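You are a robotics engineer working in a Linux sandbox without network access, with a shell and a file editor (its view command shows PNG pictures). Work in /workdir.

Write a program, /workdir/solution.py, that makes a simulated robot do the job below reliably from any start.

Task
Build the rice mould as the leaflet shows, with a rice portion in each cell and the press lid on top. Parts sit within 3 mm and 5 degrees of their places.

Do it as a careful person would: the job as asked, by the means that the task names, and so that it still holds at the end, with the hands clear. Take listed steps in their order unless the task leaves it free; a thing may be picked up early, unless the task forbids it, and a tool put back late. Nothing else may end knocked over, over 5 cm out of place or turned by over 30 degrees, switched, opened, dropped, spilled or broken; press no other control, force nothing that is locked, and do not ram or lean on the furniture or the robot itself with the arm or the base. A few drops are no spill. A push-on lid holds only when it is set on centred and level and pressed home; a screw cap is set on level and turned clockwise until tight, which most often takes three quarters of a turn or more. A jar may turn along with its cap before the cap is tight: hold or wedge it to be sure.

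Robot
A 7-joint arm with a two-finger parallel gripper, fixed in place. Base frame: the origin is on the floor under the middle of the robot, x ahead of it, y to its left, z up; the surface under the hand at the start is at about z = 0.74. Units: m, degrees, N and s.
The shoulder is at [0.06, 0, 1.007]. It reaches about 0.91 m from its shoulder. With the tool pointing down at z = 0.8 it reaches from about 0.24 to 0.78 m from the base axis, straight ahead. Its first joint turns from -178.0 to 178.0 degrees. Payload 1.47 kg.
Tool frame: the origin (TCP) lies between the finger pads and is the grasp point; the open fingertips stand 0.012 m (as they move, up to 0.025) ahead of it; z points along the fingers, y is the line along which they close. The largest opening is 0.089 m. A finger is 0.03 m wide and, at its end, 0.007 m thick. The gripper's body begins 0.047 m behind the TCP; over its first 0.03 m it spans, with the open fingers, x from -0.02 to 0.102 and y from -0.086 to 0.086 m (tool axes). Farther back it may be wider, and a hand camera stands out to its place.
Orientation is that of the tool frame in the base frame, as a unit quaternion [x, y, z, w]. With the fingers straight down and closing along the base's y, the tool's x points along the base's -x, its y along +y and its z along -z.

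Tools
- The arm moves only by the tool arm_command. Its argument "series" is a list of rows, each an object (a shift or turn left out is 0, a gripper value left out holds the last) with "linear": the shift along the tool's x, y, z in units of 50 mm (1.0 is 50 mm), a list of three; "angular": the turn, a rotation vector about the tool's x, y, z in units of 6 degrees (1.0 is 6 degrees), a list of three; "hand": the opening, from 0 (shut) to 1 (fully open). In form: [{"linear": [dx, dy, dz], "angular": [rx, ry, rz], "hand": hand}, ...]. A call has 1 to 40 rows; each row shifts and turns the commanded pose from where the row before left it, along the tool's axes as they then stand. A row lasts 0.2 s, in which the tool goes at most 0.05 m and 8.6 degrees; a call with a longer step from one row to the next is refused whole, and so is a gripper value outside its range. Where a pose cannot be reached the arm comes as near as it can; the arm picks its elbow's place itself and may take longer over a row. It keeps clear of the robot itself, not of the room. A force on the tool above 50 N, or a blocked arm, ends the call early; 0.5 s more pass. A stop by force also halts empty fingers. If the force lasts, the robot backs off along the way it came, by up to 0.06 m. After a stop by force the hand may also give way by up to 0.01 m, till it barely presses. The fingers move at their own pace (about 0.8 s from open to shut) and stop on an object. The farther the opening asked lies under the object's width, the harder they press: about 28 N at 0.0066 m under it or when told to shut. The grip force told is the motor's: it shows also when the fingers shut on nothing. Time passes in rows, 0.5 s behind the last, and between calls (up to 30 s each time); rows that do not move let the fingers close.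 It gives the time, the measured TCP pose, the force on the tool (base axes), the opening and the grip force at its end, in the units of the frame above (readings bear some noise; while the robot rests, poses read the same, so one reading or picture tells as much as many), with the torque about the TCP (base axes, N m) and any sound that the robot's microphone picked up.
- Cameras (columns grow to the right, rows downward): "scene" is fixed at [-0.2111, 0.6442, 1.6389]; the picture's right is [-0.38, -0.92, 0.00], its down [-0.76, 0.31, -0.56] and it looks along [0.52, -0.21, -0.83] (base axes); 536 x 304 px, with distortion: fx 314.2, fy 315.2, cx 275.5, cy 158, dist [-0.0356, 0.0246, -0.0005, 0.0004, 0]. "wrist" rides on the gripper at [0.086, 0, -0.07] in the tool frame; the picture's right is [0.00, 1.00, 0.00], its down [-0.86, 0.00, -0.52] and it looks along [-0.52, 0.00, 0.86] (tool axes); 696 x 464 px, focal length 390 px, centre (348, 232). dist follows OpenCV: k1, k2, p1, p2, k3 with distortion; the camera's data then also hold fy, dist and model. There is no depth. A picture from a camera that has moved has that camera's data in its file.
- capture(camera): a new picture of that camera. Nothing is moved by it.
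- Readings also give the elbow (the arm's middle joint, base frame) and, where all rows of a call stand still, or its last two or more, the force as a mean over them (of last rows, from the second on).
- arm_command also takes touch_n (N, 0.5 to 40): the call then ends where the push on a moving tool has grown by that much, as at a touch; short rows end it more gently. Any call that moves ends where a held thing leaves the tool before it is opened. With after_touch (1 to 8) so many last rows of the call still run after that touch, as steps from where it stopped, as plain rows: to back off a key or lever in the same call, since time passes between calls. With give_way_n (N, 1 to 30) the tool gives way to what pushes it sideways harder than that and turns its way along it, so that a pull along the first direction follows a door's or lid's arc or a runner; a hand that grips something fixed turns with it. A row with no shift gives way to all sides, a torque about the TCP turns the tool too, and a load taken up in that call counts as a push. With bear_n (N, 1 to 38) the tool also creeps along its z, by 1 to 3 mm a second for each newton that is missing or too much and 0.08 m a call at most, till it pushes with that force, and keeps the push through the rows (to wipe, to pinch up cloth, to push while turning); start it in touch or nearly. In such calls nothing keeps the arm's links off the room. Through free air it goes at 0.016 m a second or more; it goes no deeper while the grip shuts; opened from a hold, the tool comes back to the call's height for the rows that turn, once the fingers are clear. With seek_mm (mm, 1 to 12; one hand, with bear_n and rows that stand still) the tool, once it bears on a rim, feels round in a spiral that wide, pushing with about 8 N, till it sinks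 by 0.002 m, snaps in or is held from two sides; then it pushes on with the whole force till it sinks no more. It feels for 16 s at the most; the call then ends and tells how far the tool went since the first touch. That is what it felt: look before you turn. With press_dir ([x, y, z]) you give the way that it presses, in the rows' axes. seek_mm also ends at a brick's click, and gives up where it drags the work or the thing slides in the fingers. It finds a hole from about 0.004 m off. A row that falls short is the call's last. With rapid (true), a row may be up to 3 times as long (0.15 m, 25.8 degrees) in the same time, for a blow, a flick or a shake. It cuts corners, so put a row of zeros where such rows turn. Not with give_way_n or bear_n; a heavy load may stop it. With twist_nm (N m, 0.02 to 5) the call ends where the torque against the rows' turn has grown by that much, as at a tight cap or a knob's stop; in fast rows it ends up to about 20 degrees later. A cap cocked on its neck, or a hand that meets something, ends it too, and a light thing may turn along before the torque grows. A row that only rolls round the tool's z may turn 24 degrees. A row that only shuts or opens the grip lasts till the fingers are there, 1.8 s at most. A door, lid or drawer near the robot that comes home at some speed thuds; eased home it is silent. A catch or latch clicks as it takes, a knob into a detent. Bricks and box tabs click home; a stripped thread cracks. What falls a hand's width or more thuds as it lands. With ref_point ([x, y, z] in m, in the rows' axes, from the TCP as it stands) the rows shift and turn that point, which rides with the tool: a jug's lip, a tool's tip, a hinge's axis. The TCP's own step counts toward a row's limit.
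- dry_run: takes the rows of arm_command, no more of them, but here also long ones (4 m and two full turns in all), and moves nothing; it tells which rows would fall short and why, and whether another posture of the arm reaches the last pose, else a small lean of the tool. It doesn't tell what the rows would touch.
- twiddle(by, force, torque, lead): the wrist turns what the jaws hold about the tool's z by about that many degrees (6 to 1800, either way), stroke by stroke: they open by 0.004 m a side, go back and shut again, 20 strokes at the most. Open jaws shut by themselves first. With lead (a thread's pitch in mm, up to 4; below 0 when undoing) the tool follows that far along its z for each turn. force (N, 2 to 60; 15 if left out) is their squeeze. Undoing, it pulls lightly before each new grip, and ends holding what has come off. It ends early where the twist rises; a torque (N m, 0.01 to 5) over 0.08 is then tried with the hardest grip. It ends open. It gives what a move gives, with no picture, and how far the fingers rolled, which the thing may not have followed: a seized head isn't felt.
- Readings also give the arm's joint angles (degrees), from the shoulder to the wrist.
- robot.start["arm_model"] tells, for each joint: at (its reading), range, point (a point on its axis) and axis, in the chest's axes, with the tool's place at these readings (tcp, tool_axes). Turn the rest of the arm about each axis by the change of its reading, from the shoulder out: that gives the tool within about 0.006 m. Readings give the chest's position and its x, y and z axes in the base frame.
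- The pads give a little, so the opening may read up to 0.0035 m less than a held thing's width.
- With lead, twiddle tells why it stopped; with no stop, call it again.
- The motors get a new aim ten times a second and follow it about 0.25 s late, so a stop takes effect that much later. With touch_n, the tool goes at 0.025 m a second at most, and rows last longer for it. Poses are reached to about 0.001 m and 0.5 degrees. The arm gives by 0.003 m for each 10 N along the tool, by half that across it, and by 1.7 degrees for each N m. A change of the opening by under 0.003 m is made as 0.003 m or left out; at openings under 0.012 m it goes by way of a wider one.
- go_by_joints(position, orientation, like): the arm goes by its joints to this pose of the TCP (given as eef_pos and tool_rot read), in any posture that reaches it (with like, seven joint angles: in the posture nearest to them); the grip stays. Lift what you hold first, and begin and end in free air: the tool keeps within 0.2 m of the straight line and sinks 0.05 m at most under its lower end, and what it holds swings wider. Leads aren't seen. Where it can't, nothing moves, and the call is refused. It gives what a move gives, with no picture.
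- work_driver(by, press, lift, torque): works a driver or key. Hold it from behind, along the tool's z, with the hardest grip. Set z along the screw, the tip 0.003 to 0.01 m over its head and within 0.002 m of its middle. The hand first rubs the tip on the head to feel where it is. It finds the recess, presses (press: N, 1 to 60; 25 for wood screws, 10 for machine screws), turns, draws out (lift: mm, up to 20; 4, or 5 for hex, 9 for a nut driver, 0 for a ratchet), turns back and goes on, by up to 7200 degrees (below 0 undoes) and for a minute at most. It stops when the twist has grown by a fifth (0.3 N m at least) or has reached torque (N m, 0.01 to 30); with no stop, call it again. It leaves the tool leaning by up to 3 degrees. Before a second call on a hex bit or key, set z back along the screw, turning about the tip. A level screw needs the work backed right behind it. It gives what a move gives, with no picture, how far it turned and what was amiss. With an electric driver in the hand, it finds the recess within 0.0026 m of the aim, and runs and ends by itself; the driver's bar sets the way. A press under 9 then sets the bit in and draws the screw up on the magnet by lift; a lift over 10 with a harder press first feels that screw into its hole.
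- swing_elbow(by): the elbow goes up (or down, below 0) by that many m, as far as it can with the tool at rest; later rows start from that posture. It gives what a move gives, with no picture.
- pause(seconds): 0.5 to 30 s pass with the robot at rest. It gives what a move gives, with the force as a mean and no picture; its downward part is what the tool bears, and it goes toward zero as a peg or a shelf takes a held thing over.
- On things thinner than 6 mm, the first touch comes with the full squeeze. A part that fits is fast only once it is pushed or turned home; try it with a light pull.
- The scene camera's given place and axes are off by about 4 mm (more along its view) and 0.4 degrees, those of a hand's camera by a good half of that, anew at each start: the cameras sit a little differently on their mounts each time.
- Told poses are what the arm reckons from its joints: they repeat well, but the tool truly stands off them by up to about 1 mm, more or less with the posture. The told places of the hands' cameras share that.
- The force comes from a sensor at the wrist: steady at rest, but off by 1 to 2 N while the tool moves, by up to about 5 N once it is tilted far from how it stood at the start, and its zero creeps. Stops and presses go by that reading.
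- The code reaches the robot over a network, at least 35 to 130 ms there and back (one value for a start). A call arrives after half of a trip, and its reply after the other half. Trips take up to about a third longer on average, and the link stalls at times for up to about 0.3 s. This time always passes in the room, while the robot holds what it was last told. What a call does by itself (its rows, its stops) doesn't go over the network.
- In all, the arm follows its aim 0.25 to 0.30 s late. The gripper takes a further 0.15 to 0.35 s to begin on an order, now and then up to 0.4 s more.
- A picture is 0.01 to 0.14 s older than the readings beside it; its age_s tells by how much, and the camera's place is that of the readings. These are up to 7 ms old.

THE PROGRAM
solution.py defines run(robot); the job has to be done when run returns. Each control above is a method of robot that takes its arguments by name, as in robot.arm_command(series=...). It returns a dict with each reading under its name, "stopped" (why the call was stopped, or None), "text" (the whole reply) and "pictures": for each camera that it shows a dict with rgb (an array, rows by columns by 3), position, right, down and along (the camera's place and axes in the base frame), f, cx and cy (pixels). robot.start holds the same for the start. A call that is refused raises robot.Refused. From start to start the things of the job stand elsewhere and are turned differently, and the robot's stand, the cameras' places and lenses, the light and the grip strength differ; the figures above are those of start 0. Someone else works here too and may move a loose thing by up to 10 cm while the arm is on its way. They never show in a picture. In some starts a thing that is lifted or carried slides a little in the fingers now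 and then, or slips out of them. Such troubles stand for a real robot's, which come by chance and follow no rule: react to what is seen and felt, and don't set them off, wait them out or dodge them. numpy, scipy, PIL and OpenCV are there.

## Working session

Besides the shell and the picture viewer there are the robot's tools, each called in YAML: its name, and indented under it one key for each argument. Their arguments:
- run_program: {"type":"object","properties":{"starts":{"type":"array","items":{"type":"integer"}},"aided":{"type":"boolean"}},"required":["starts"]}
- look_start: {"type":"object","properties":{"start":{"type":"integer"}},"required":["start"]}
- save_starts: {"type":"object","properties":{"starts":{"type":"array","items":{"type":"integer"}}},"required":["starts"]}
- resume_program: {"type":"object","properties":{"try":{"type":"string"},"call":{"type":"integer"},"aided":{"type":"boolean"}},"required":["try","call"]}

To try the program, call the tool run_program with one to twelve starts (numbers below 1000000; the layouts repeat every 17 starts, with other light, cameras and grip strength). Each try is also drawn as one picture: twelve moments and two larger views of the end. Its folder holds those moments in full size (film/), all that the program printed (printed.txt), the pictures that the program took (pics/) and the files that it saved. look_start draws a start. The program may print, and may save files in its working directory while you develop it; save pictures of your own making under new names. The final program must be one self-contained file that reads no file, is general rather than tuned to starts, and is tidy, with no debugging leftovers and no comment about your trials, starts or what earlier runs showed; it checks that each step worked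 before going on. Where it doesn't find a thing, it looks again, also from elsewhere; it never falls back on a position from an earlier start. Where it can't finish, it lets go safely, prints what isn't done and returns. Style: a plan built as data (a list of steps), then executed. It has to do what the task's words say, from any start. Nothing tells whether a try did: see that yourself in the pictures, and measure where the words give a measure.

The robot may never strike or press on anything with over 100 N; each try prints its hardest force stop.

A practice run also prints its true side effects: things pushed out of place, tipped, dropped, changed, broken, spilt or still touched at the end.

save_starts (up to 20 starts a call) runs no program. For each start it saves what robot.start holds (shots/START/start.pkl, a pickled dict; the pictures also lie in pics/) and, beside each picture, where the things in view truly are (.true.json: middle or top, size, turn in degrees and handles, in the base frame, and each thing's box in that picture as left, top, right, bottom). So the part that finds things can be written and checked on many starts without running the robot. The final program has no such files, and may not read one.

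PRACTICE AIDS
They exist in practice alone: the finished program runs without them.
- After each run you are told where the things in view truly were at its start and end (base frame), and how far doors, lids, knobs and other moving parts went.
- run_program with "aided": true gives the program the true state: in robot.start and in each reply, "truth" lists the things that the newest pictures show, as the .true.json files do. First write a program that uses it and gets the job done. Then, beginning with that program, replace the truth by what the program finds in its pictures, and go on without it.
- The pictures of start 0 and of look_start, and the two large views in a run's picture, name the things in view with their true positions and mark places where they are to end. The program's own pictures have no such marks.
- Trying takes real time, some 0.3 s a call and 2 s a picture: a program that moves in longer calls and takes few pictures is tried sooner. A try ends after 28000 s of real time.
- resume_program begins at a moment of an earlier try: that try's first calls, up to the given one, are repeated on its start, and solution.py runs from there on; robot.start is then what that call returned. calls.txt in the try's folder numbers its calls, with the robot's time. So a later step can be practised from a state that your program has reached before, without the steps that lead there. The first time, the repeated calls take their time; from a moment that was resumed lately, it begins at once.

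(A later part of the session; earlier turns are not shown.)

run_program:
  starts: [68,69,73]
  aided: true

```text
start 68: the program ran to its end; ended at 374 s after 249 calls; force stops 0; side effects: none; picture: runs/026_start68/film.png
truly, at the start (base frame, m): mould base middle [0.353, 0.315, 0.753], turned -56.0 degrees; slotted wall middle [0.33, 0.713, 0.765], turned -55.0 degrees; slotted wall middle [0.261, 0.631, 0.765], turned 149.0 degrees; divider middle [0.121, 0.64, 0.772], turned -46.0 degrees; divider middle [0.146, 0.614, 0.772], turned -46.0 degrees; divider middle [0.171, 0.588, 0.772], turned -46.0 degrees; divider middle [0.196, 0.562, 0.772], turned -46.0 degrees; divider middle [0.221, 0.536, 0.772], turned -46.0 degrees; divider middle [0.246, 0.51, 0.772], turned -46.0 degrees; rice portion middle [0.645, 0.139, 0.76], turned -18.0 degrees; rice portion middle [0.711, 0.117, 0.76], turned -18.0 degrees; rice portion middle [0.778, 0.096, 0.76], turned -18.0 degrees; rice portion middle [0.703, 0.206, 0.76], turned -18.0 degrees; rice portion middle [0.77, 0.185, 0.76], turned -18.0 degrees; press lid middle [0.536, 0.483, 0.764], turned 118.0 degrees; divider rack middle [0.183, 0.575, 0.751], turned -46.0 degrees
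truly, at the end (base frame, m): mould base middle [0.353, 0.315, 0.753], turned -56.0 degrees; slotted wall middle [0.382, 0.334, 0.781], turned -56.0 degrees; slotted wall middle [0.323, 0.296, 0.781], turned 124.0 degrees; divider middle [0.123, 0.639, 0.772], turned -47.0 degrees; divider middle [0.148, 0.613, 0.772], turned -47.0 degrees; divider middle [0.34, 0.334, 0.786], turned -57.0 degrees; divider middle [0.365, 0.296, 0.786], turned -57.0 degrees; divider middle [0.288, 0.41, 0.786], turned -57.0 degrees; divider middle [0.417, 0.22, 0.786], turned -57.0 degrees; rice portion middle [0.645, 0.139, 0.76], turned -18.0 degrees; rice portion middle [0.711, 0.117, 0.76], turned -18.0 degrees; rice portion middle [0.778, 0.096, 0.76], turned -18.0 degrees; rice portion middle [0.703, 0.206, 0.76], turned -18.0 degrees; rice portion middle [0.77, 0.185, 0.76], turned -18.0 degrees; press lid middle [0.536, 0.483, 0.764], turned 118.0 degrees; divider rack middle [0.185, 0.573, 0.751], turned -47.0 degrees

start 69: the program ran to its end; ended at 563 s after 384 calls; force stops 0; side effects: none; picture: runs/026_start69/film.png
truly, at the start (base frame, m): mould base middle [0.38, 0.035, 0.753], turned -142.0 degrees; slotted wall middle [0.673, 0.37, 0.765], turned -74.0 degrees; slotted wall middle [0.585, 0.39, 0.765], turned 95.0 degrees; divider middle [0.407, 0.403, 0.772], turned -84.0 degrees; divider middle [0.411, 0.367, 0.772], turned -84.0 degrees; divider middle [0.415, 0.332, 0.772], turned -84.0 degrees; divider middle [0.419, 0.296, 0.772], turned -84.0 degrees; divider middle [0.423, 0.26, 0.772], turned -84.0 degrees; divider middle [0.427, 0.224, 0.772], turned -84.0 degrees; rice portion middle [0.587, -0.19, 0.76], turned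 -124.0 degrees; rice portion middle [0.547, -0.248, 0.76], turned -124.0 degrees; rice portion middle [0.508, -0.305, 0.76], turned -124.0 degrees; rice portion middle [0.635, -0.265, 0.76], turned -124.0 degrees; rice portion middle [0.596, -0.322, 0.76], turned -124.0 degrees; press lid middle [0.628, 0.047, 0.764], turned -104.0 degrees; divider rack middle [0.417, 0.314, 0.751], turned -84.0 degrees
truly, at the end (base frame, m): mould base middle [0.38, 0.035, 0.753], turned -142.0 degrees; slotted wall middle [0.358, 0.063, 0.781], turned 38.0 degrees; slotted wall middle [0.401, 0.008, 0.781], turned -142.0 degrees; divider middle [0.407, 0.402, 0.772], turned -84.0 degrees; divider middle [0.411, 0.366, 0.772], turned -84.0 degrees; divider middle [0.398, 0.05, 0.786], turned -142.0 degrees; divider middle [0.361, 0.021, 0.786], turned 38.0 degrees; divider middle [0.47, 0.106, 0.786], turned -142.0 degrees; divider middle [0.289, -0.036, 0.786], turned -142.0 degrees; rice portion middle [0.587, -0.19, 0.76], turned -124.0 degrees; rice portion middle [0.547, -0.248, 0.76], turned -124.0 degrees; rice portion middle [0.508, -0.305, 0.76], turned -124.0 degrees; rice portion middle [0.635, -0.265, 0.76], turned -124.0 degrees; rice portion middle [0.596, -0.322, 0.76], turned -124.0 degrees; press lid middle [0.628, 0.047, 0.764], turned -104.0 degrees; divider rack middle [0.417, 0.313, 0.751], turned -84.0 degrees

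start 73: the program ran to its end; ended at 357 s after 257 calls; force stops 0; side effects: none; picture: runs/026_start73/film.png
truly, at the start (base frame, m): mould base middle [0.46, 0.059, 0.753], turned -94.0 degrees; slotted wall middle [0.593, 0.335, 0.765], turned -87.0 degrees; slotted wall middle [0.659, 0.336, 0.765], turned 76.0 degrees; divider middle [0.348, 0.458, 0.772], turned -82.0 degrees; divider middle [0.353, 0.422, 0.772], turned -82.0 degrees; divider middle [0.358, 0.386, 0.772], turned -82.0 degrees; divider middle [0.363, 0.351, 0.772], turned -82.0 degrees; divider middle [0.368, 0.315, 0.772], turned -82.0 degrees; divider middle [0.373, 0.279, 0.772], turned -82.0 degrees; rice portion middle [0.389, -0.196, 0.76], turned -87.0 degrees; rice portion middle [0.393, -0.266, 0.76], turned -87.0 degrees; rice portion middle [0.396, -0.336, 0.76], turned -87.0 degrees; rice portion middle [0.473, -0.227, 0.76], turned -87.0 degrees; rice portion middle [0.476, -0.297, 0.76], turned -87.0 degrees; press lid middle [0.616, -0.055, 0.764], turned -79.0 degrees; red tray middle [0.434, -0.264, 0.745], turned -87.0 degrees
truly, at the end (base frame, m): mould base middle [0.46, 0.059, 0.753], turned -94.0 degrees; slotted wall middle [0.495, 0.057, 0.781], turned -94.0 degrees; slotted wall middle [0.425, 0.063, 0.781], turned 86.0 degrees; divider middle [0.349, 0.456, 0.772], turned -82.0 degrees; divider middle [0.353, 0.421, 0.772], turned -83.0 degrees; divider middle [0.462, 0.083, 0.786], turned -95.0 degrees; divider middle [0.458, 0.037, 0.786], turned -95.0 degrees; divider middle [0.469, 0.175, 0.786], turned -95.0 degrees; divider middle [0.452, -0.054, 0.786], turned -95.0 degrees; rice portion middle [0.389, -0.196, 0.76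], turned -87.0 degrees; rice portion middle [0.393, -0.266, 0.76], turned -87.0 degrees; rice portion middle [0.396, -0.336, 0.76], turned -87.0 degrees; rice portion middle [0.473, -0.227, 0.76], turned -87.0 degrees; rice portion middle [0.476, -0.297, 0.76], turned -87.0 degrees; press lid middle [0.616, -0.055, 0.764], turned -79.0 degrees; divider rack middle [0.361, 0.367, 0.751], turned -83.0 degrees
```

```bash
cd /workdir; for d in runs/026_start*; do echo "--- $d"; grep -E 'JOLT|LOST|TROUBLE|in rack|Not done|STOP|Error' $d/printed.txt | cut -c1-70 | head -30; done
```

```text
--- runs/026_start68
  49.1 JOLT base [373.49 297.39 766.00 | 0.00 0.00 129.92] [352.12 314
  86.6 TROUBLE the wall does not go in
 103.4 JOLT wall
 119.5 TROUBLE the wall is not where it was
 133.3 JOLT base [292.03 303.12 766.00 | 0.00 0.00 132.86] [352.42 314
 143.8 TROUBLE the base is not where it was
 162.9 JOLT rack
 209.2   in rack 6 of 6
 209.2 TROUBLE the divider is not where it was
 277.3 JOLT base [357.28 268.51 766.00 | 0.00 0.00 119.77] [351.37 314
 286.1 TROUBLE the base is not where it was
 303.1 JOLT rack
 343.8   in rack 3 of 3
 343.8 TROUBLE the divider is not where it was
--- runs/026_start69
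  50.2 JOLT base [433.58 7.71 766.00 | 0.00 0.00 41.11] [379.74 34.36 
 130.0 TROUBLE the base is not where it was
 147.1 JOLT wall
 158.6 TROUBLE the wall is not where it was
 171.9 JOLT base [372.58 9.69 766.00 | 0.00 0.00 41.64] [379.82 35.09 
 239.5 TROUBLE the base is not where it was
 262.9 JOLT rack
 307.4   in rack 6 of 6
 307.4 TROUBLE the divider is not where it was
 383.4 JOLT base [375.61 70.53 766.00 | 0.00 0.00 36.77] [379.50 34.60
 392.4 TROUBLE the base is not where it was
 408.4 JOLT rack
 430.3   in rack 0 of 3
 522.1 TROUBLE the divider is not where it was
 537.3   in rack 3 of 3
--- runs/026_start73
  48.6 JOLT base [532.02 110.95 766.00 | 0.00 0.00 79.93] [460.67 60.4
  57.2 TROUBLE the base is not where it was
  73.5 JOLT wall
  82.5 TROUBLE the wall is not where it was
  95.9 JOLT base [480.64 58.09 766.00 | 0.00 0.00 77.53] [460.69 60.14
 105.3 TROUBLE the base is not where it was
 121.3 JOLT rack
 159.7   in rack 6 of 6
 159.7 TROUBLE the divider is not where it was
 230.1 JOLT base [444.46 88.54 766.00 | 0.00 0.00 93.34] [460.46 60.42
 239.9 TROUBLE the base is not where it was
 256.1 JOLT rack
 277.9   in rack 0 of 3
 293.0 TROUBLE the divider is not where it was
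 330.6   in rack 3 of 3
 330.6 TROUBLE the divider is not where it was
```

```bash
cd /workdir && cat mk.sh && sh mk.sh && wc -l core.py src/*.py && sed -n 1,420p core.py
```

```text
cat src/[0-9]*.py > core.py
  1770 core.py
   108 src/10_head.py
   149 src/20_shapes.py
   305 src/30_view.py
   224 src/40_find.py
   205 src/50_arm.py
   244 src/60_bench.py
   249 src/70_take.py
   286 src/80_steps.py
  3540 total
"""Build the rice mould: two walls, six dividers, five rice portions and the press lid.

Every part is found and measured with the wrist camera by fitting its known edges to the picture.
The plan is a list of steps; each step looks, acts and checks its result, and is tried again if it failed.
"""
import collections
import copy
import itertools

import cv2
import numpy as np
from scipy.ndimage import gaussian_filter1d, maximum_filter1d
from scipy.optimize import least_squares
from scipy.spatial.transform import Rotation

# Lengths are in metres and angles in degrees. A part's frame lies in the middle of its top face,
# with x along its length and z up; a wall's slots open towards its -y.
TABLE = 0.74
BASE_TOP = TABLE + 0.026
MOULD_TOP = BASE_TOP + 0.040
GROOVE_Y, GROOVE_LENGTH, GROOVE_WIDTH, GROOVE_DEPTH = 0.035, 0.2622, 0.0138, 0.010
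SLOT_X = 0.046 * (np.arange(6) - 2.5)
SLOT_WIDTH, SLOT_DEPTH = 0.0054, 0.005
CELL_X = 0.046 * (np.arange(5) - 2.0)
RACK_X = 0.036 * (np.arange(6) - 2.5)
SIZE = {
    "base": (0.296, 0.112, 0.026),
    "wall": (0.260, 0.012, 0.050),
    "divider": (0.066, 0.004, 0.040),
    "rack": (0.220, 0.080, 0.022),
    "rice": (0.051, 0.033, 0.033),
    "lid": (0.260, 0.082, 0.014),
    "flat wall": (0.260, 0.050, 0.012),
    "flat divider": (0.066, 0.040, 0.004),
}
COUNT = {"base": 1, "wall": 2, "divider": 6, "rack": 1, "rice": 5, "lid": 1}
HANDLE = (0.100, 0.022, 0.028)
LID_PADS = 0.006
FULL_OPENING = 0.0888
X, Y, Z = np.eye(3)


class Trouble(Exception):
    """Something did not go as it should; the step is begun again with a fresh look."""


# ---------------------------------------------------------------- poses (4 x 4 matrices)

def pose(shift=(0, 0, 0), turn=(0, 0, 0)):
    out = np.eye(4)
    out[:3, :3] = Rotation.from_rotvec(turn, degrees=True).as_matrix()
    out[:3, 3] = shift
    return out


def level(x, y, z, yaw):
    return pose((x, y, z), (0, 0, yaw))


def inverse(frame):
    return np.linalg.inv(frame)


def apply(frame, points):
    return np.asarray(points) @ frame[:3, :3].T + frame[:3, 3]


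def turn_of(frame):
    return Rotation.from_matrix(frame[:3, :3]).as_rotvec(degrees=True)


def yaw_of(frame):
    return np.degrees(np.arctan2(frame[1, 0], frame[0, 0]))


def lean_of(frame):
    """How far the frame's z stands off the plumb line, pointing up or down."""
    return np.degrees(np.arccos(min(abs(frame[2, 2]), 1.0)))


def wrap(angle, period=360.0):
    return (angle + period / 2) % period - period / 2


def raised(frame, height):
    return pose((0, 0, height)) @ frame


def gap(a, b):
    """Level distance between the origins of two frames."""
    return float(np.linalg.norm(a[:2, 3] - b[:2, 3]))


HALF_TURN = pose(turn=(0, 0, 180))
DOWN = pose(turn=(180, 0, 0))
MOUNT = pose((0.0856, 0, -0.0703), (0, -31.14, 0)) @ pose(turn=(0, 0, 90))


# Rings of places from which the table is searched: camera radius, height, lean of the hand, turns from straight ahead.
SURVEY = [(0.52, 1.30, 29, (0, 30, -30)), (0.70, 1.15, 35, (18, -18, 0, 42, -42)), (0.42, 1.15, 28, (22, -22, 60, -60))]
# Close looks at one thing from three sides: turn of the hand, distance of the camera, lean of the hand.
ROUND_THE_BASE = ((110, 0.205, 5), (-110, 0.205, 5), (0, 0.29, 15))
ROUND_A_STRAY = ((110, 0.23, 0), (-110, 0.23, 0), (0, 0.27, 25))
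CLOCK = [None]  #dev
def note(*a):  #dev
    print("%6.1f" % (CLOCK[0].reading["t"] if CLOCK[0] else 0), *a)  #dev
def show(f):  #dev
    return "[%.2f %.2f %.2f | %.2f %.2f %.2f]" % (*(f[:3, 3] * 1000), *turn_of(f))  #dev

# ---------------------------------------------------------------- shapes of the parts

# What an edge parts: wood or green from the table, a lit top from a hollow, a white or a brown top from anything.
WOOD, GREEN, LIT, WHITE, BROWN = range(5)
EDGE_POINT = np.dtype([("at", float, 3), ("along", float, 3), ("face", float, 3), ("side", float, 3),
                       ("look", int), ("outline", bool), ("round", float), ("weight", float)])


def edge(start, end, face, side, look, outline=False, rounding=0.0, step=0.004, weight=1.0):
    """Points on the edge between two faces. An outline edge counts only where it bounds the silhouette."""
    start, end = np.array(start, float), np.array(end, float)
    length = np.linalg.norm(end - start)
    count = max(2, int(length / step))
    margin = min(0.002 / length, 0.35)
    points = np.zeros(count, EDGE_POINT)
    points["at"] = start + np.linspace(margin, 1 - margin, count)[:, None] * (end - start)
    points["along"], points["face"], points["side"] = (end - start) / length, face, side
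    points["look"], points["outline"], points["round"], points["weight"] = look, outline, rounding, weight
    return points


def rim(corners, look, **options):
    """The edges of a top face, which lies to the left of the way from corner to corner."""
    corners = np.array([(x, y, 0.0) for x, y in corners])
    out = []
    for start, end in zip(corners, np.roll(corners, -1, axis=0)):
        side = np.cross(end - start, Z)
        short = np.linalg.norm(side) < 0.02
        out.append(edge(start, end, Z, side / np.linalg.norm(side), look, weight=2.0 if short else 1.0, **options))
    return out


def rectangle(length, width, x=0.0, y=0.0):
    return [(x + a * length / 2, y + b * width / 2) for a, b in ((-1, -1), (1, -1), (1, 1), (-1, 1))]


def box_outline(size, look, rounding, step):
    half, middle = np.array(size) / 2 - rounding, -Z * size[2] / 2
    out = []
    for along, first, second in ((X, Y, Z), (Y, Z, X), (Z, X, Y)):
        for face in (first, -first):
            for side in (second, -second):
                at = middle + half * (face + side)
                out.append(edge(at - half * along, at + half * along, face, side, look, True, rounding, step))
    return out


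def wall_corners():
    length, width, _ = np.array(SIZE["wall"]) / 2
    corners = [(-length, -width)]
    for x in SLOT_X:
        left, right, bottom = x - SLOT_WIDTH / 2, x + SLOT_WIDTH / 2, SLOT_DEPTH - width
        corners += [(left, -width), (left, bottom), (right, bottom), (right, -width)]
    return corners + [(length, -width), (length, width), (-length, width)]


def make_edges():
    grooves = [rim(rectangle(GROOVE_LENGTH, GROOVE_WIDTH, y=y)[::-1], LIT) for y in (-GROOVE_Y, GROOVE_Y)]
    edges = {
        "base": rim(rectangle(*SIZE["base"][:2]), WOOD, outline=True) + grooves[0] + grooves[1],
        "wall": rim(wall_corners(), WHITE),
        "divider": box_outline(SIZE["divider"], GREEN, 0.0007, 0.002),
        "rack": box_outline(SIZE["rack"], WOOD, 0.0005, 0.004),
        "lid": box_outline(SIZE["lid"], BROWN, 0.001, 0.004),
        "flat wall": rim(rectangle(*SIZE["flat wall"][:2]), WHITE),
        "flat divider": box_outline(SIZE["flat divider"], GREEN, 0.0007, 0.002),
    }
    return {kind: np.concatenate(parts) for kind, parts in edges.items()}


EDGES = make_edges()
OUTLINES = {kind: np.concatenate(rim(rectangle(*SIZE[kind][:2]), WOOD)) for kind in ("wall", "flat wall", "rack", "lid")}
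OUTLINES["base"] = EDGES["base"]


class Part:
    """A part at a pose. A wall or divider that has fallen over is of a flat kind, with a broad face as its top."""

    def __init__(self, kind, frame):
        self.kind, self.frame = kind, frame
        self.name = kind.split()[-1]
        self.flat = self.name != kind

    def uprights(self):
        """The part itself, or a flat part read with either long edge as its top."""
        if not self.flat:
            return [self]
        _, height, thickness = SIZE[self.kind]
        edge_up = pose((0, height / 2, -thickness / 2), (-90, 0, 0))
        return [Part(self.name, self.frame @ turn @ edge_up) for turn in (np.eye(4), HALF_TURN)]

    def covers(self, point, margin=0.0):
        return bool(np.all(np.abs(apply(inverse(self.frame), point)[:2]) < np.array(SIZE[self.kind][:2]) / 2 + margin))

    def boxes(self):
        """The solids of the part as (frame of the middle, half size)."""
        size = np.array(SIZE[self.kind])
        out = [(self.frame @ pose(-Z * size[2] / 2), size / 2)]
        if self.kind == "lid":
            out.append((self.frame @ pose(Z * HANDLE[2] / 2), np.array(HANDLE) / 2))
            out.append((self.frame @ pose(-Z * (size[2] + LID_PADS / 2)), np.array([0.11, 0.027, LID_PADS / 2])))
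        return out


def box_corners(frame, half):
    return apply(frame, np.array([(a, b, c) for a in (-1, 1) for b in (-1, 1) for c in (-1, 1)]) * half)


def fingertip(opening):
    """How far the fingertips stand ahead of the TCP: the fingers swing back as they open."""
    return float(np.interp(opening, [0, 0.013, 0.033, 0.053, 0.07, 0.089], [0.0242, 0.0251, 0.0247, 0.022, 0.0183, 0.0122]))


def finger_boxes(tool, opening):
    """Tips, pads and links of the two fingers."""
    tip = fingertip(opening)
    out = []
    for sign in (-1, 1):
        for width, thickness, low, high in ((0.030, 0.007, 0, 0.018), (0.032, 0.014, 0.018, 0.045), (0.036, 0.027, 0.043, 0.065)):
            middle = (0, sign * (opening + thickness) / 2, tip - (low + high) / 2)
            out.append((tool @ pose(middle), np.array([width, thickness, high - low]) / 2))
    return out


def hand_boxes(tool, opening):
    """The fingers, their links and the camera."""
    return finger_boxes(tool, opening) + [(tool @ pose((0, 0, -0.087)), np.array([0.022, 0.05 + 0.4 * opening, 0.04])),
                                          (tool @ pose((0.06, 0, -0.077)), np.array([0.044, 0.045, 0.03]))]


def clearance(first, second):
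    """The gap between two boxes along the axis that parts them best; below zero where they overlap."""
    (frame_a, half_a), (frame_b, half_b) = first, second
    a, b = frame_a[:3, :3].T, frame_b[:3, :3].T
    axes = np.vstack([a, b, np.cross(a[:, None], b[None]).reshape(9, 3)])
    lengths = np.linalg.norm(axes, axis=1)
    axes = axes[lengths > 0.05] / lengths[lengths > 0.05, None]
    return float((np.abs(axes @ (frame_a - frame_b)[:3, 3]) - np.abs(axes @ a.T) @ half_a - np.abs(axes @ b.T) @ half_b).max())


def clear_of(boxes, obstacles, margin):
    """Whether all boxes keep that far from all obstacles."""
    return all(np.linalg.norm((a[0] - b[0])[:3, 3]) > np.linalg.norm(a[1]) + np.linalg.norm(b[1]) + margin
               or clearance(a, b) > margin for a in boxes for b in obstacles)


def lowest(boxes):
    return min(box_corners(*box)[:, 2].min() for box in boxes)

# ---------------------------------------------------------------- pictures and edge fitting

def camera_frame(picture):
    frame = np.eye(4)
    axes = np.column_stack([picture["right"], picture["down"], picture["along"]])
    frame[:3, :3], frame[:3, 3] = Rotation.from_matrix(axes).as_matrix(), picture["position"]
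    return frame


def ramp(value, low, high):
    return np.clip((value - low) / (high - low), 0, 1)


class View:
    """A wrist picture with the table's colour cast taken out, and the pixels that the fingers leave free."""

    def __init__(self, picture, correction, opening):
        self.told = camera_frame(picture)
        self.tool = self.told @ inverse(MOUNT)
        self.camera = self.told @ correction
        self.focal, self.centre = picture["f"], np.array([picture["cx"], picture["cy"]]) - 0.5
        rgb = np.asarray(picture["rgb"], np.float32)
        some = rgb[::4, ::4].reshape(-1, 3) + 1
        grey = some[(some.min(1) > 0.78 * some.max(1)) & (some.min(1) > 50) & (some.max(1) < 245)]
        if len(grey) < 300:
            grey = np.full((1, 3), 128, np.float32)
        self.rgb = rgb / np.median(grey / grey.mean(1, keepdims=True), axis=0)
        self.grey = float(np.median(grey))
        covered = np.zeros(rgb.shape[:2], np.uint8)
        for frame, half in finger_boxes(self.tool, opening):
            self.paint(covered, box_corners(frame, half))
        for sign in (-1, 1):
            link = [(x, sign * y, z) for x in (-0.02, 0.02) for y, z in
                    ((opening / 2 + 0.02, fingertip(opening) - 0.045), (opening / 2 + 0.035, -0.05), (0.02, -0.05))]
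            self.paint(covered, apply(self.tool, link))
        self.free = cv2.dilate(covered, np.ones((9, 9), np.uint8)) == 0
        self.free[:2], self.free[-2:], self.free[:, :2], self.free[:, -2:] = False, False, False, False

    def project(self, points):
        local = apply(inverse(self.camera), points)
        return self.centre + self.focal * local[..., :2] / np.maximum(local[..., 2:], 1e-3)

    def ground(self, pixels, height):
        """Where the rays through these pixels meet a level plane."""
        flat = (np.asarray(pixels, float) - self.centre) / self.focal
        rays = np.concatenate([flat, np.ones_like(flat[..., :1])], -1) @ self.camera[:3, :3].T
        return self.camera[:3, 3] + rays * (height - self.camera[2, 3]) / np.minimum(rays[..., 2:], -0.05)

    def paint(self, mask, points):
        hull = cv2.convexHull(np.clip(self.project(points), -5000, 5000).round().astype(np.int32))
        cv2.fillConvexPoly(mask, hull, 1)

    def without(self, parts, margin=0.001):
        """The same view with the pixels of these parts left out."""
        covered = np.zeros(self.free.shape, np.uint8)
        for frame, half in (box for part in parts for box in part.boxes()):
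            corners = box_corners(frame, half + margin)
            inside = np.linspace(corners[:4], corners[4:], 30).reshape(-1, 3)
            inside = inside[apply(inverse(self.camera), inside)[:, 2] > 0.02]
            if len(inside):
                self.paint(covered, inside)
        other = copy.copy(self)
        other.free = self.free & (covered == 0)
        return other

    def sample(self, image, pixels):
        pixels = np.asarray(pixels, np.float32)
        grid = pixels.reshape(len(pixels), -1, 2)
        out = cv2.remap(image, grid[..., 0], grid[..., 1], cv2.INTER_LINEAR, borderMode=cv2.BORDER_REPLICATE)
        return out.reshape(pixels.shape[:-1] + image.shape[2:])

    def shows(self, points, boxes=()):
        """Which points lie in the free picture with none of the boxes in front of them."""
        pixel = np.clip(self.project(points).round(), 0, np.array(self.free.shape[::-1]) - 1).astype(int)
        seen = self.free[pixel[..., 1], pixel[..., 0]]
        for frame, half in boxes:
            eye = apply(inverse(frame), self.camera[:3, 3])
            rays = apply(inverse(frame), points) - eye + 1e-9
            near, far = (-half - eye) / rays, (half - eye) / rays
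            enter, leave = np.minimum(near, far).max(-1), np.maximum(near, far).min(-1)
            seen &= ~((enter < leave) & (enter < 0.995) & (leave > 0))
        return seen

    def colour(self, kind):
        """How much each pixel looks like that kind of part, from 0 to 1."""
        smooth = cv2.GaussianBlur(self.rgb, (0, 0), 1.0) + 4
        red, green, blue = np.log(smooth).transpose(2, 0, 1)
        warm, yellow, light = red - green, green - blue, smooth.mean(2) / self.grey
        if kind.endswith("divider"):
            like = ramp(-warm, 0.04, 0.14) * ramp(yellow, 0.0, 0.06)
        elif kind in ("base", "lid"):
            like = ramp(warm, 0.1, 0.22) * ramp(-warm, -0.8, -0.65) * ramp(yellow / np.maximum(warm, 0.1), 0.2, 0.45)
        elif kind == "rice":
            like = ramp(warm, -0.15, -0.08) * ramp(-warm, -0.3, -0.15) * ramp(warm + yellow, 0.03, 0.1) * ramp(light, 0.4, 0.8)
        elif kind == "rack":
            like = ramp(yellow, 0.12, 0.25) * ramp(yellow - warm, -0.02, 0.1)
        else:
            like = ramp(light, 0.95, 1.3) * ramp(-np.abs(warm), -0.2, -0.12) * ramp(-np.abs(yellow), -0.3, -0.2)
        return like.astype(np.float32)


class Scan:
    """Edge strength along short lines across each visible edge point of a part."""

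    STEP = 0.5

    def __init__(self, view, part, others, reach):
        points = EDGES[part.kind]
        eye = apply(inverse(part.frame), view.camera[:3, 3]) - points["at"]
        face, side = (points["face"] * eye).sum(1) > 0, (points["side"] * eye).sum(1) > 0
        points = points[np.where(points["outline"], face != side, face)]
        boxes = [(frame, half + 0.0025) for other in others for frame, half in other.boxes()] + part.boxes()[1:2]
        points = points[view.shows(apply(part.frame, points["at"]), boxes)]
        self.points, self.view = points, view
        if len(points) < 4:
            return
        to_camera = inverse(view.camera) @ part.frame
        local = apply(to_camera, points["at"])
        pixel = view.centre + view.focal * local[:, :2] / local[:, 2:]
        # Pixel shift per shift of the point, in the camera's axes.
        slope = np.concatenate([np.tile(np.eye(2), (len(local), 1, 1)), -(local[:, :2] / local[:, 2:])[..., None]], 2)
        slope *= (view.focal / local[:, 2])[:, None, None]
        along = np.einsum("nij,nj->ni", slope, points["along"] @ to_camera[:3, :3].T)
        along /= np.linalg.norm(along, axis=1, keepdims=True) + 1e-9
        across = along[:, ::-1] * (1, -1)
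        outward = (points["side"] + points["face"] * points["outline"][:, None]) @ to_camera[:3, :3].T
        across *= np.where(np.einsum("ni,nij,nj->n", across, slope, outward) < 0, -1, 1)[:, None]
        pull = np.einsum("ni,nij->nj", across, slope)
        pixel += across * (points["round"] * np.linalg.norm(pull, axis=1))[:, None]
        self.scale = float(np.median(view.focal / local[:, 2]))
        in_part = pull @ to_camera[:3, :3]
        self.by_part = np.hstack([in_part, np.radians(np.cross(points["at"], in_part))])
        self.by_camera = -np.hstack([pull, np.radians(np.cross(local, pull))])
        span = np.ceil(min(reach * self.scale, 90) + 6)
        self.offsets = np.arange(-span, span + 0.1, self.STEP)
        line = pixel[:, None] + self.offsets[:, None] * across[:, None]
        rgb = sum(view.sample(view.rgb, line + shift * along[:, None]) for shift in (-1, 0, 1)) / 3
        change = gaussian_filter1d(rgb, 1.3, axis=1, order=1) / self.STEP
        logs = np.log(gaussian_filter1d(rgb, 1.5, axis=1) + 8)
        red, green, blue = (np.roll(logs, 4, axis=1) - np.roll(logs, -4, axis=1)).transpose(2, 0, 1)
        browner, lighter = ramp(red - blue, 0.03, 0.15), ramp((red + green + blue) / 3, 0.0, 0.06)
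        gates = np.stack([browner, ramp(green - red, 0.03, 0.15), lighter, (1 + lighter) / 2, (1 + browner) / 2])
        self.sharp = np.linalg.norm(change, axis=2) / np.sqrt(3)
        self.strength = self.sharp * gates[points["look"], np.arange(len(points))]
        self.strength *= view.sample(view.free.astype(np.float32), line) > 0.99
        self.strength[:, :4] = self.strength[:, -4:] = 0

    def scores(self, changes, slack):
        """How well the edges match after each of these changes of the part's pose."""
        good = self.strength / (self.strength + 5) * self.points["weight"][:, None]
        good = maximum_filter1d(good, 2 * int(slack * self.scale / self.STEP) + 1, axis=1)
        index = (changes @ self.by_part.T - self.offsets[0]) / self.STEP
        index = np.clip(index.round().astype(int), 0, len(self.offsets) - 1)
        return good[np.arange(len(good)), index].sum(1)

    def nearest(self, window):
        """The offset of the best edge within the window, in pixels, and how far it is trusted."""
        peak = (self.sharp >= np.roll(self.sharp, 1, 1)) & (self.sharp > np.roll(self.sharp, -1, 1))
        liking = self.strength * peak * np.exp(-0.5 * (self.offsets / window) ** 2) * (np.abs(self.offsets) <= 1.5 * window)
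        best, row = np.clip(liking.argmax(1), 1, len(self.offsets) - 2), np.arange(len(liking))
        before, at, after = (self.sharp[row, best + k] for k in (-1, 0, 1))
        offset = self.offsets[best] + self.STEP * np.clip(0.5 * (before - after) / np.minimum(before - 2 * at + after, -1e-6), -1, 1)
```

```bash
cd /workdir && sed -n 421,800p core.py
```

```text
        trust = ramp(self.strength[row, best], 1.5, 5.0) * (liking[row, best] > 0)
        return np.where(trust > 0, offset, 0.0), trust

    def matching(self):
        """How surely each point lies on an edge in the picture."""
        slack = max(1.3, 0.0006 * self.scale)
        offsets, trust = self.nearest(1.2 * slack)
        return trust * (np.abs(offsets) < slack)


def scans_of(views, part, others, reach):
    scans = [Scan(view, part, others, reach) for view in views]
    return [scan for scan in scans if len(scan.points) >= 4]


def robust_step(rows, offsets, trust, spread, moved, window):
    """Least-squares change that cancels the offsets, held to the starting point by the spread of each unknown."""
    free = spread > 0
    step, weights = np.zeros(len(spread)), trust.copy()
    for _ in range(4):
        weighted = rows[:, free] * spread[free] * weights[:, None]
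        normal = weighted.T @ (rows[:, free] * spread[free]) + np.eye(free.sum())
        step[free] = spread[free] * np.linalg.solve(normal, weighted.T @ offsets - moved[free] / spread[free])
        weights = trust / (1 + ((offsets - rows @ step) / (0.3 * window)) ** 2) ** 2
    return step


# How far a part's pose may give in a fit: shifts along and turns about its x, y and z.
LEVEL = (0.01, 0.01, 0, 0, 0, 3.0)
LOOSE = (0.01, 0.01, 0.005, 0.4, 0.4, 3.0)


def match(views, part, others=()):
    """The share of the part's visible edges that lie on edges in the pictures."""
    scans = scans_of(views, part, others, 0)
    if not scans:
        return 0.0
    weights = np.concatenate([scan.points["weight"] for scan in scans])
    return float((weights * np.concatenate([scan.matching() for scan in scans])).sum() / max(weights.sum(), 30))


def fit(views, part, others=(), reach=0.004, spread=LEVEL, search=(0, 1, 5)):
    """Move the part onto its edges in the pictures. Returns the share of its visible edges that then match.

    A grid over the pose components named by search, as wide as reach, comes first; then all
    components with a spread above zero are refined.
    """
    arm = max(SIZE[part.kind]) / 2
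    grid = np.array(list(itertools.product(np.linspace(-1, 1, 13), repeat=len(search))))
    while reach > 0.0012:
        scans = scans_of(views, part, others, 2 * reach)
        if not scans:
            return 0.0
        changes = np.zeros((len(grid), 6))
        changes[:, search] = grid * reach
        changes[:, 3:] = np.degrees(changes[:, 3:] / arm)
        scores = sum(scan.scores(changes, reach / 10) for scan in scans) * (1 - 0.01 * (grid ** 2).sum(1))
        best = changes[scores.argmax()]
        part.frame = part.frame @ pose(best[:3], best[3:])
        reach /= 3
    moved = np.zeros(6)
    for window in (4.0, 3.0, 2.0, 1.5, 1.5):
        scans = scans_of(views, part, others, 0)
        if not scans:
            return 0.0
        offsets, trust = (np.concatenate(found) for found in zip(*[scan.nearest(window) for scan in scans]))
        weights = np.concatenate([scan.points["weight"] for scan in scans])
        step = robust_step(np.vstack([scan.by_part for scan in scans]), offsets, trust * weights,
                           np.array(spread, float), moved, window)
        part.frame, moved = part.frame @ pose(step[:3], step[3:]), moved + step
    return match(views, part, others)


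def slide_of(view, kind, middle, half, rounding, ends, spread):
    """How far a part that is seen end-on has slid along its x and z, from where its colour ends in the picture.

    The frame middle lies in the part's middle, half is its half length and height, and ends picks the near
    lower corner (1) and the far upper corner (-1). Returns the shift in that frame, or None if an end is not seen.
    """
    eye = apply(inverse(middle), view.camera[:3, 3]) * (1, 0, 1)
    colour, steps = view.colour(kind), np.arange(-0.024, 0.02, 0.0002)
    rows, misses = [np.array([X, Z]) * 0.0003 / np.array(spread)[:, None]], [0.0, 0.0]
    for end in ends:
        corner = end * (np.sign(eye[0]) * (half[0] - rounding) * X - (half[1] - rounding) * Z)
        outward = np.cross(corner - eye, Y) / np.linalg.norm(corner - eye)
        outward *= np.sign(outward @ corner)
        line = corner + (rounding + steps)[:, None, None] * outward + np.array([-0.0006, 0, 0.0006])[:, None] * Y
        pixels = view.project(apply(middle, line))
        inside = np.all((pixels > 1) & (pixels < np.array(colour.shape[::-1]) - 2), axis=(1, 2))
        filled = gaussian_filter1d(view.sample(colour, pixels).mean(1), 3) > 0.5
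        runs = np.flatnonzero(filled[:-1] & ~filled[1:] & inside[1:] & (np.convolve(filled, np.ones(10))[:len(steps) - 1] > 9))
        if not len(runs):
            return None
        last = steps[runs[np.abs(steps[runs]).argmin() if kind == "rice" else -1]]
        change = np.linalg.norm(gaussian_filter1d(view.sample(view.rgb, pixels).mean(1), 2, axis=0, order=1), axis=1)
        rows.append(outward[None])
        misses.append(steps[(change * (np.abs(steps - last) < 0.0015)).argmax()])
    return np.linalg.lstsq(np.vstack(rows), np.array(misses), rcond=None)[0]


def divider_slide(view, divider, ends, spread):
    length, _, height = SIZE["divider"]
    return slide_of(view, "divider", divider.frame @ pose(-Z * height / 2), (length / 2, height / 2), 0.0007, ends, spread)


def calibrate(views, base):
    """The camera's offset from its told place, from pictures of the base at several turns of the hand."""
    spread = np.array([0.004] * 3 + [0.4] * 3 + list(LEVEL))
    marks = np.array([(x, y, 0) for x, y in rectangle(GROOVE_LENGTH / 2, SIZE["base"][1])])
    alone = [Part("base", base.frame) for _ in views]
    for view, part in zip(views, alone):
        view.camera = view.told
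        if fit([view], part, reach=0.015, spread=LOOSE) < 0.7:
            raise Trouble("the base is not where it was")
    pixels = [view.project(apply(part.frame, marks)) for view, part in zip(views, alone)]
    start, free = base.frame, spread > 0

    def misses(scaled):
        change = np.zeros(12)
        change[free] = scaled * spread[free]
        base.frame = start @ pose(change[6:9], change[9:])
        for view in views:
            view.camera = view.told @ pose(change[:3], change[3:6])
        return np.r_[np.ravel([view.project(apply(base.frame, marks)) for view in views]) - np.ravel(pixels), 0.5 * scaled]

    moved = np.zeros(12)
    first = least_squares(misses, np.zeros(free.sum())).x
    misses(first)
    moved[free] = first * spread[free]
    correction = pose(moved[:3], moved[3:6])
    for window in (3.0, 2.0, 1.5, 1.5):
        scans = scans_of(views, base, (), 0)
        offsets, trust = (np.concatenate(found) for found in zip(*[scan.nearest(window) for scan in scans]))
        step = robust_step(np.vstack([np.hstack([scan.by_camera, scan.by_part]) for scan in scans]),
                           offsets, trust, spread, moved, window)
        correction, moved = correction @ pose(step[:3], step[3:6]), moved + step
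        base.frame = base.frame @ pose(step[6:9], step[9:])
        for view in views:
            view.camera = view.told @ correction
    if min(match([view], base) for view in views) < 0.6:
        raise Trouble("the pictures of the base do not agree")
    return correction

# ---------------------------------------------------------------- finding parts anywhere in a picture

class Overhead:
    """A picture spread out on a level plane, as if seen from straight above."""

    def __init__(self, view, height, grain):
        rows, columns = view.free.shape
        border = view.ground([(0, 0), (columns, 0), (0, rows), (columns, rows)], height)[:, :2]
        eye = view.camera[:2, 3]
        self.low = np.maximum(border.min(0), eye - 0.5)
        high = np.minimum(border.max(0), eye + 0.5)
        xs, ys = (np.arange(a, max(b, a + 2 * grain), grain) for a, b in zip(self.low, high))
        points = np.stack([*np.meshgrid(xs, ys), np.full((len(ys), len(xs)), height)], -1)
        self.pixels, self.view, self.grain = view.project(points), view, grain
        self.free = self.spread(view.free.astype(np.float32)) > 0.99

    def spread(self, image):
        return self.view.sample(image, self.pixels)

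    def place(self, column, row):
        return self.low + self.grain * np.array([column, row])


def candidates(view, kind, height, count):
    """Level poses at which the outline of the part's top face lies best on edges of the part's colour."""
    plan = Overhead(view, height, 0.002)
    rgb = cv2.GaussianBlur(plan.spread(cv2.GaussianBlur(view.rgb, (0, 0), 0.8)), (0, 0), 0.6)
    dx, dy = (cv2.Sobel(rgb, cv2.CV_32F, *order) / 8 for order in ((1, 0), (0, 1)))
    cosine, sine = (dx * dx - dy * dy).sum(2), 2 * (dx * dy).sum(2)
    strength = np.hypot(cosine, sine)
    weight = cv2.dilate(plan.spread(view.colour(kind) * view.free), np.ones((5, 5))) * cv2.erode(plan.free.astype(np.uint8), np.ones((5, 5)))
    if not weight.any():
        return []
    cosine, sine = (weight * part / (strength + 60) for part in (cosine, sine))
    points = OUTLINES[kind]
    half = int(np.hypot(*SIZE[kind][:2]) / 2 / plan.grain) + 4
    best, best_yaw = np.zeros(weight.shape, np.float32), np.zeros(weight.shape)
    for yaw in np.arange(0, 180, 2.0):
        turned = pose(turn=(0, 0, yaw))
        cell = (apply(turned, points["at"])[:, :2] / plan.grain).round().astype(int) + half
        side = apply(turned, points["side"])
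        score = 0
        for image, share in ((cosine, side[:, 0] ** 2 - side[:, 1] ** 2), (sine, 2 * side[:, 0] * side[:, 1])):
            kernel = np.zeros((2 * half + 1,) * 2, np.float32)
            np.add.at(kernel, (cell[:, 1], cell[:, 0]), share * points["weight"])
            score = score + cv2.filter2D(image, -1, cv2.GaussianBlur(kernel, (0, 0), 0.7), borderType=cv2.BORDER_CONSTANT)
        best_yaw[score > best] = yaw
        best = np.maximum(best, score)
    best /= points["weight"].sum()
    found = []
    while len(found) < count and best.max() > 0.12:
        row, column = np.unravel_index(best.argmax(), best.shape)
        found.append(level(*plan.place(column, row), height, best_yaw[row, column]))
        along = np.array([np.cos(np.radians(best_yaw[row, column])), np.sin(np.radians(best_yaw[row, column]))]) * 15
        ends = [tuple(int(v) for v in np.array([column, row]) + sign * along) for sign in (-1, 1)]
        cv2.line(best, *ends, 0, 7)
    return found


def colour_share(view, part):
    """How much of the part's top face shows the part's colour, and how much of that face is in view."""
    length, width, _ = SIZE[part.kind]
    face = np.array([(a * length, b * width, 0) for a in np.linspace(-0.46, 0.46, 17) for b in (-0.2, 0.0, 0.25)])
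    points = apply(part.frame, face)
    seen = view.shows(points)
    if not seen.any():
        return 0.0, 0.0
    return float(view.sample(view.colour(part.kind), view.project(points[seen])).mean()), float(seen.mean())


def slots_show(view, wall):
    """How much darker the wall's slots are than its top beside them."""
    at = np.array([(x, (SLOT_DEPTH - SIZE["wall"][1]) / 2, 0) for x in SLOT_X])
    points = apply(wall.frame, np.stack([at - 0.008 * X, at, at + 0.008 * X], 1))
    seen = view.shows(points).all(1)
    if not seen.any():
        return 0.0
    light = view.sample(view.rgb, view.project(points[seen])).mean(2)
    return float(np.median(np.abs(np.log(light[:, [0, 2]].mean(1) / (light[:, 1] + 1)))))


def ends_match(view, part, others=()):
    """How many of the part's two ends lie on an edge in the picture; none if one in view does not."""
    scan = Scan(view, part, others, 0)
    if len(scan.points) < 4:
        return 0
    across = np.abs(scan.points["along"][:, 1]) > 0.9
    ends = [across & (sign * scan.points["at"][:, 0] > min(SIZE[part.kind][0], GROOVE_LENGTH) / 2 - 0.002) for sign in (-1, 1)]
    shares = [scan.matching()[end].mean() for end in ends if end.sum() >= 2]
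    return len(shares) if min(shares, default=0) > 0.3 else 0


def dividers_in(rack):
    return [Part("divider", rack.frame @ level(x, 0, 0.030, 90)) for x in RACK_X]


def search(view, kind, floor=TABLE, others=()):
    """All parts of that kind that stand at this height in the picture, the surest first, as (quality, part)."""
    found = []
    for frame in candidates(view, kind, floor + SIZE[kind][2] + LID_PADS * (kind == "lid"), 10 if kind.endswith("wall") else 4):
        for start in (frame, frame @ HALF_TURN) if kind == "wall" else (frame,):
            part = Part(kind, start)
            hidden_by = list(others) + (dividers_in(part) if kind == "rack" else [])
            quality = fit([view], part, hidden_by, reach=0.012, spread=LOOSE)
            share, in_view = colour_share(view, part)
            if kind == "wall":
                quality *= ramp(slots_show(view, part), 0.03, 0.12)
            ends = ends_match(view, part, hidden_by)
            if quality > 0.65 and share > 0.6 and in_view > 0.55 and ends and abs(part.frame[2, 3] - frame[2, 3]) < 0.012:
                part.frame = level(*part.frame[:2, 3], frame[2, 3], yaw_of(part.frame))
                found.append((quality * (0.3 + 0.4 * in_view + 0.15 * ends), part))
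    return distinct(found)


def distinct(found):
    """The surest of each group of findings that overlap."""
    kept = []
    for quality, part in sorted(found, key=lambda item: -item[0]):
        length, width, _ = SIZE[part.kind]
        offsets = [np.abs((inverse(other.frame) @ part.frame)[:2, 3]) for _, other in kept]
        if not any(dx < 0.8 * length and dy < max(0.75 * width, 0.022) for dx, dy in offsets):
            kept.append((quality, part))
    return kept


def rice_blobs(view, height):
    """Masks of the pale, yellowish patches in the picture; a patch as large as several portions is split."""
    smooth = cv2.GaussianBlur(view.rgb, (0, 0), 1.0) + 4
    red, green, blue = np.log(smooth).transpose(2, 0, 1)
    pale = (red - green < 0.3) & (red - green > -0.12) & (red - blue > 0.06) & (green - blue < 0.33)
    mask = (pale & (smooth[..., 1] > 0.5 * view.grey) & view.free).astype(np.uint8)
    size = 2 * int(0.004 * view.focal / (view.camera[2, 3] - height)) + 1
    disc = cv2.getStructuringElement(cv2.MORPH_ELLIPSE, (size, size))
    mask = cv2.morphologyEx(cv2.morphologyEx(mask, cv2.MORPH_CLOSE, np.ones((3, 3))), cv2.MORPH_OPEN, disc)
    for contour in cv2.findContours(mask, cv2.RETR_EXTERNAL, cv2.CHAIN_APPROX_NONE)[0]:
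        area = cv2.contourArea(view.ground(contour[:, 0], height)[:, :2].astype(np.float32) * 1000)
        blob = cv2.drawContours(np.zeros_like(mask), [contour], 0, 1, -1)
        if 700 < area <= 2700:
            yield blob, disc
        elif 2700 < area < 5200:
            rows, columns = np.nonzero(blob)
            points = view.ground(np.column_stack([columns, rows]), height)[:, :2]
            along = (points - points.mean(0)) @ np.linalg.eigh(np.cov(points.T))[1][:, 1]
            for side in (along < 0, along >= 0):
                half = np.zeros_like(mask)
                half[rows[side], columns[side]] = 1
                yield half, disc


def search_rice(view, height=TABLE + 0.020):
    """Rice portions that lie free and whole in this picture, as (quality, part)."""
    light = view.rgb.mean(2)
    grain = np.abs(cv2.GaussianBlur(light, (0, 0), 0.7) - cv2.GaussianBlur(light, (0, 0), 2.5))
    found = []
    for blob, disc in rice_blobs(view, height):
        outline = view.ground(cv2.convexHull(cv2.findNonZero(blob))[:, 0], height)
        moments = cv2.moments(outline[:, :2].astype(np.float32) * 1000)
        middle = np.array([moments["m10"] / moments["m00"] / 1000, moments["m01"] / moments["m00"] / 1000, height])
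        ray = middle - view.camera[:3, 3]
        # The portion's height stretches its outline along the line of sight.
        lean = ray[:2] / ray[2]
        extent = np.array([[moments["mu20"], moments["mu11"]], [moments["mu11"], moments["mu02"]]]) / moments["m00"]
        values, axes = np.linalg.eigh(extent - 75 * np.outer(lean, lean))
        whole = view.free[cv2.dilate(blob, np.ones((5, 5))) > 0].all()
        inner = cv2.erode(blob, disc) > 0
        if not (whole and inner.any() and 45 < values[0] < 130 and 125 < values[1] < 290):
            continue
        red, green, _ = np.median(view.rgb[inner], axis=0)
        if np.median(grain[inner]) > 1.3 and red < 1.13 * green and green > 0.8 * view.grey:
            frame = level(*middle[:2], height + SIZE["rice"][2] / 2, np.degrees(np.arctan2(axes[1, 1], axes[0, 1])))
            found.append((1 / (1 + lean @ lean), Part("rice", frame)))
    return found


def stands_in(views, divider, others):
    """Whether the pictures that show the divider's place in the rack are green there, and have its edges."""
    points = apply(divider.frame, [(x, 0, z) for x in np.linspace(-0.025, 0.025, 6) for z in (-0.004, -0.012, -0.02)])
    shares = []
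    for view in views:
        seen = view.shows(points)
        if seen.mean() > 0.5:
            shares.append(view.sample(cv2.dilate(view.colour("divider"), np.ones((9, 9))), view.project(points[seen])).mean())
    few_edges = sum(len(scan.points) for scan in scans_of(views, divider, others, 0)) < 60
    return min(shares, default=1.0) > 0.8 and (
        few_edges or fit(views, copy.copy(divider), others, 0.003, (0.005, 0.002, 0, 3.0, 0, 1.0), (0, 1, 3)) > 0.45)


def stray_green(view, known):
    """Points on the table under the green patches in the picture that no known divider accounts for."""
    mask = ((view.colour("divider") > 0.9) & view.without(known, 0.004).free).astype(np.uint8)
    contours = cv2.findContours(cv2.morphologyEx(mask, cv2.MORPH_OPEN, np.ones((3, 3))), cv2.RETR_EXTERNAL, cv2.CHAIN_APPROX_NONE)[0]
    outlines = [view.ground(contour[:, 0], TABLE + 0.02) for contour in contours]
    return [outline.mean(0) for outline in outlines if 350 < cv2.contourArea(outline[:, :2].astype(np.float32) * 1000) < 5000]


def locate_stray(views, known, others, near):
    """The pose of a fallen divider near that point: the one that covers the most green and the least else in all pictures."""
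    gains = []
    for view in views:
        green, may_hide = view.colour("divider"), ~view.without(others).free
        gain = green * view.without(known).free - (1 - green) * np.where(may_hide, 0.25, 0.8)
        gains.append(cv2.GaussianBlur((gain * view.free).astype(np.float32), (0, 0), 1.5))
    face = np.array([(x, y, 0) for x in np.linspace(-0.032, 0.032, 7) for y in np.linspace(-0.019, 0.019, 5)])
    random = np.random.default_rng(0)
    turns = Rotation.from_quat(random.normal(size=(24000, 4)) * np.repeat([(1, 1, 1, 1), (0.03, 0.03, 1, 1)], 12000, axis=0))
    middles = near + random.normal(size=(24000, 3)) * 0.014
    for spread in np.geomspace(0.006, 0.0004, 14):
        axes = turns.as_matrix()
        points = np.einsum("nij,kj->nki", axes, face) + middles[:, None]
        scores = np.minimum(points[..., 2].min(1) - TABLE, 0) * 100
        for view, gain in zip(views, gains):
            sight = view.camera[:3, 3] - near
            facing = np.abs(axes[:, :, 2] @ sight) / np.linalg.norm(sight)
            scores += (facing + 0.1) * view.sample(gain, view.project(points)).mean(1) / len(views)
        best = np.argsort(-scores)[:150]
        frame = pose(middles[best[0]], turns[best[0]].as_rotvec(degrees=True))
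        steps, parents = np.r_[np.zeros((150, 6)), random.normal(size=(150 * 29, 6)) * spread], np.tile(best, 30)
        turns, middles = Rotation.from_rotvec(steps[:, 3:] / 0.025) * turns[parents], middles[parents] + steps[:, :3]
    part = Part("flat divider", (frame if frame[2, 2] > 0 else frame @ DOWN) @ pose((0, 0, SIZE["flat divider"][2] / 2)))
    fit(views, part, others, reach=0, spread=(0.003,) * 3 + (5.0,) * 3)
    quality = fit(views, part, others, reach=0, spread=(0.002,) * 3 + (3.0,) * 3)
    note("  stray %.2f %.2f" % (scores.max(), quality), show(part.frame), "lean %.0f" % lean_of(part.frame))  #dev
    return part if quality > 0.6 else None

# ---------------------------------------------------------------- the arm

class Joints:
    """The arm's own model, to choose postures with the elbow up and to tell what is in reach."""

    def __init__(self, start):
        model = start["arm_model"]
        chest = np.array(start["chest position"])
        self.zero, self.limits = np.radians(model["at"]), np.array(model["range"])
        self.axes = np.array(model["axis"]) / np.linalg.norm(model["axis"], axis=1, keepdims=True)
        self.points = np.array(model["point"]) + chest
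        self.tool = pose(np.array(model["tcp"]) + chest)
        self.tool[:3, :3] = Rotation.from_matrix(np.array(model["tool_axes"]).T).as_matrix()
```

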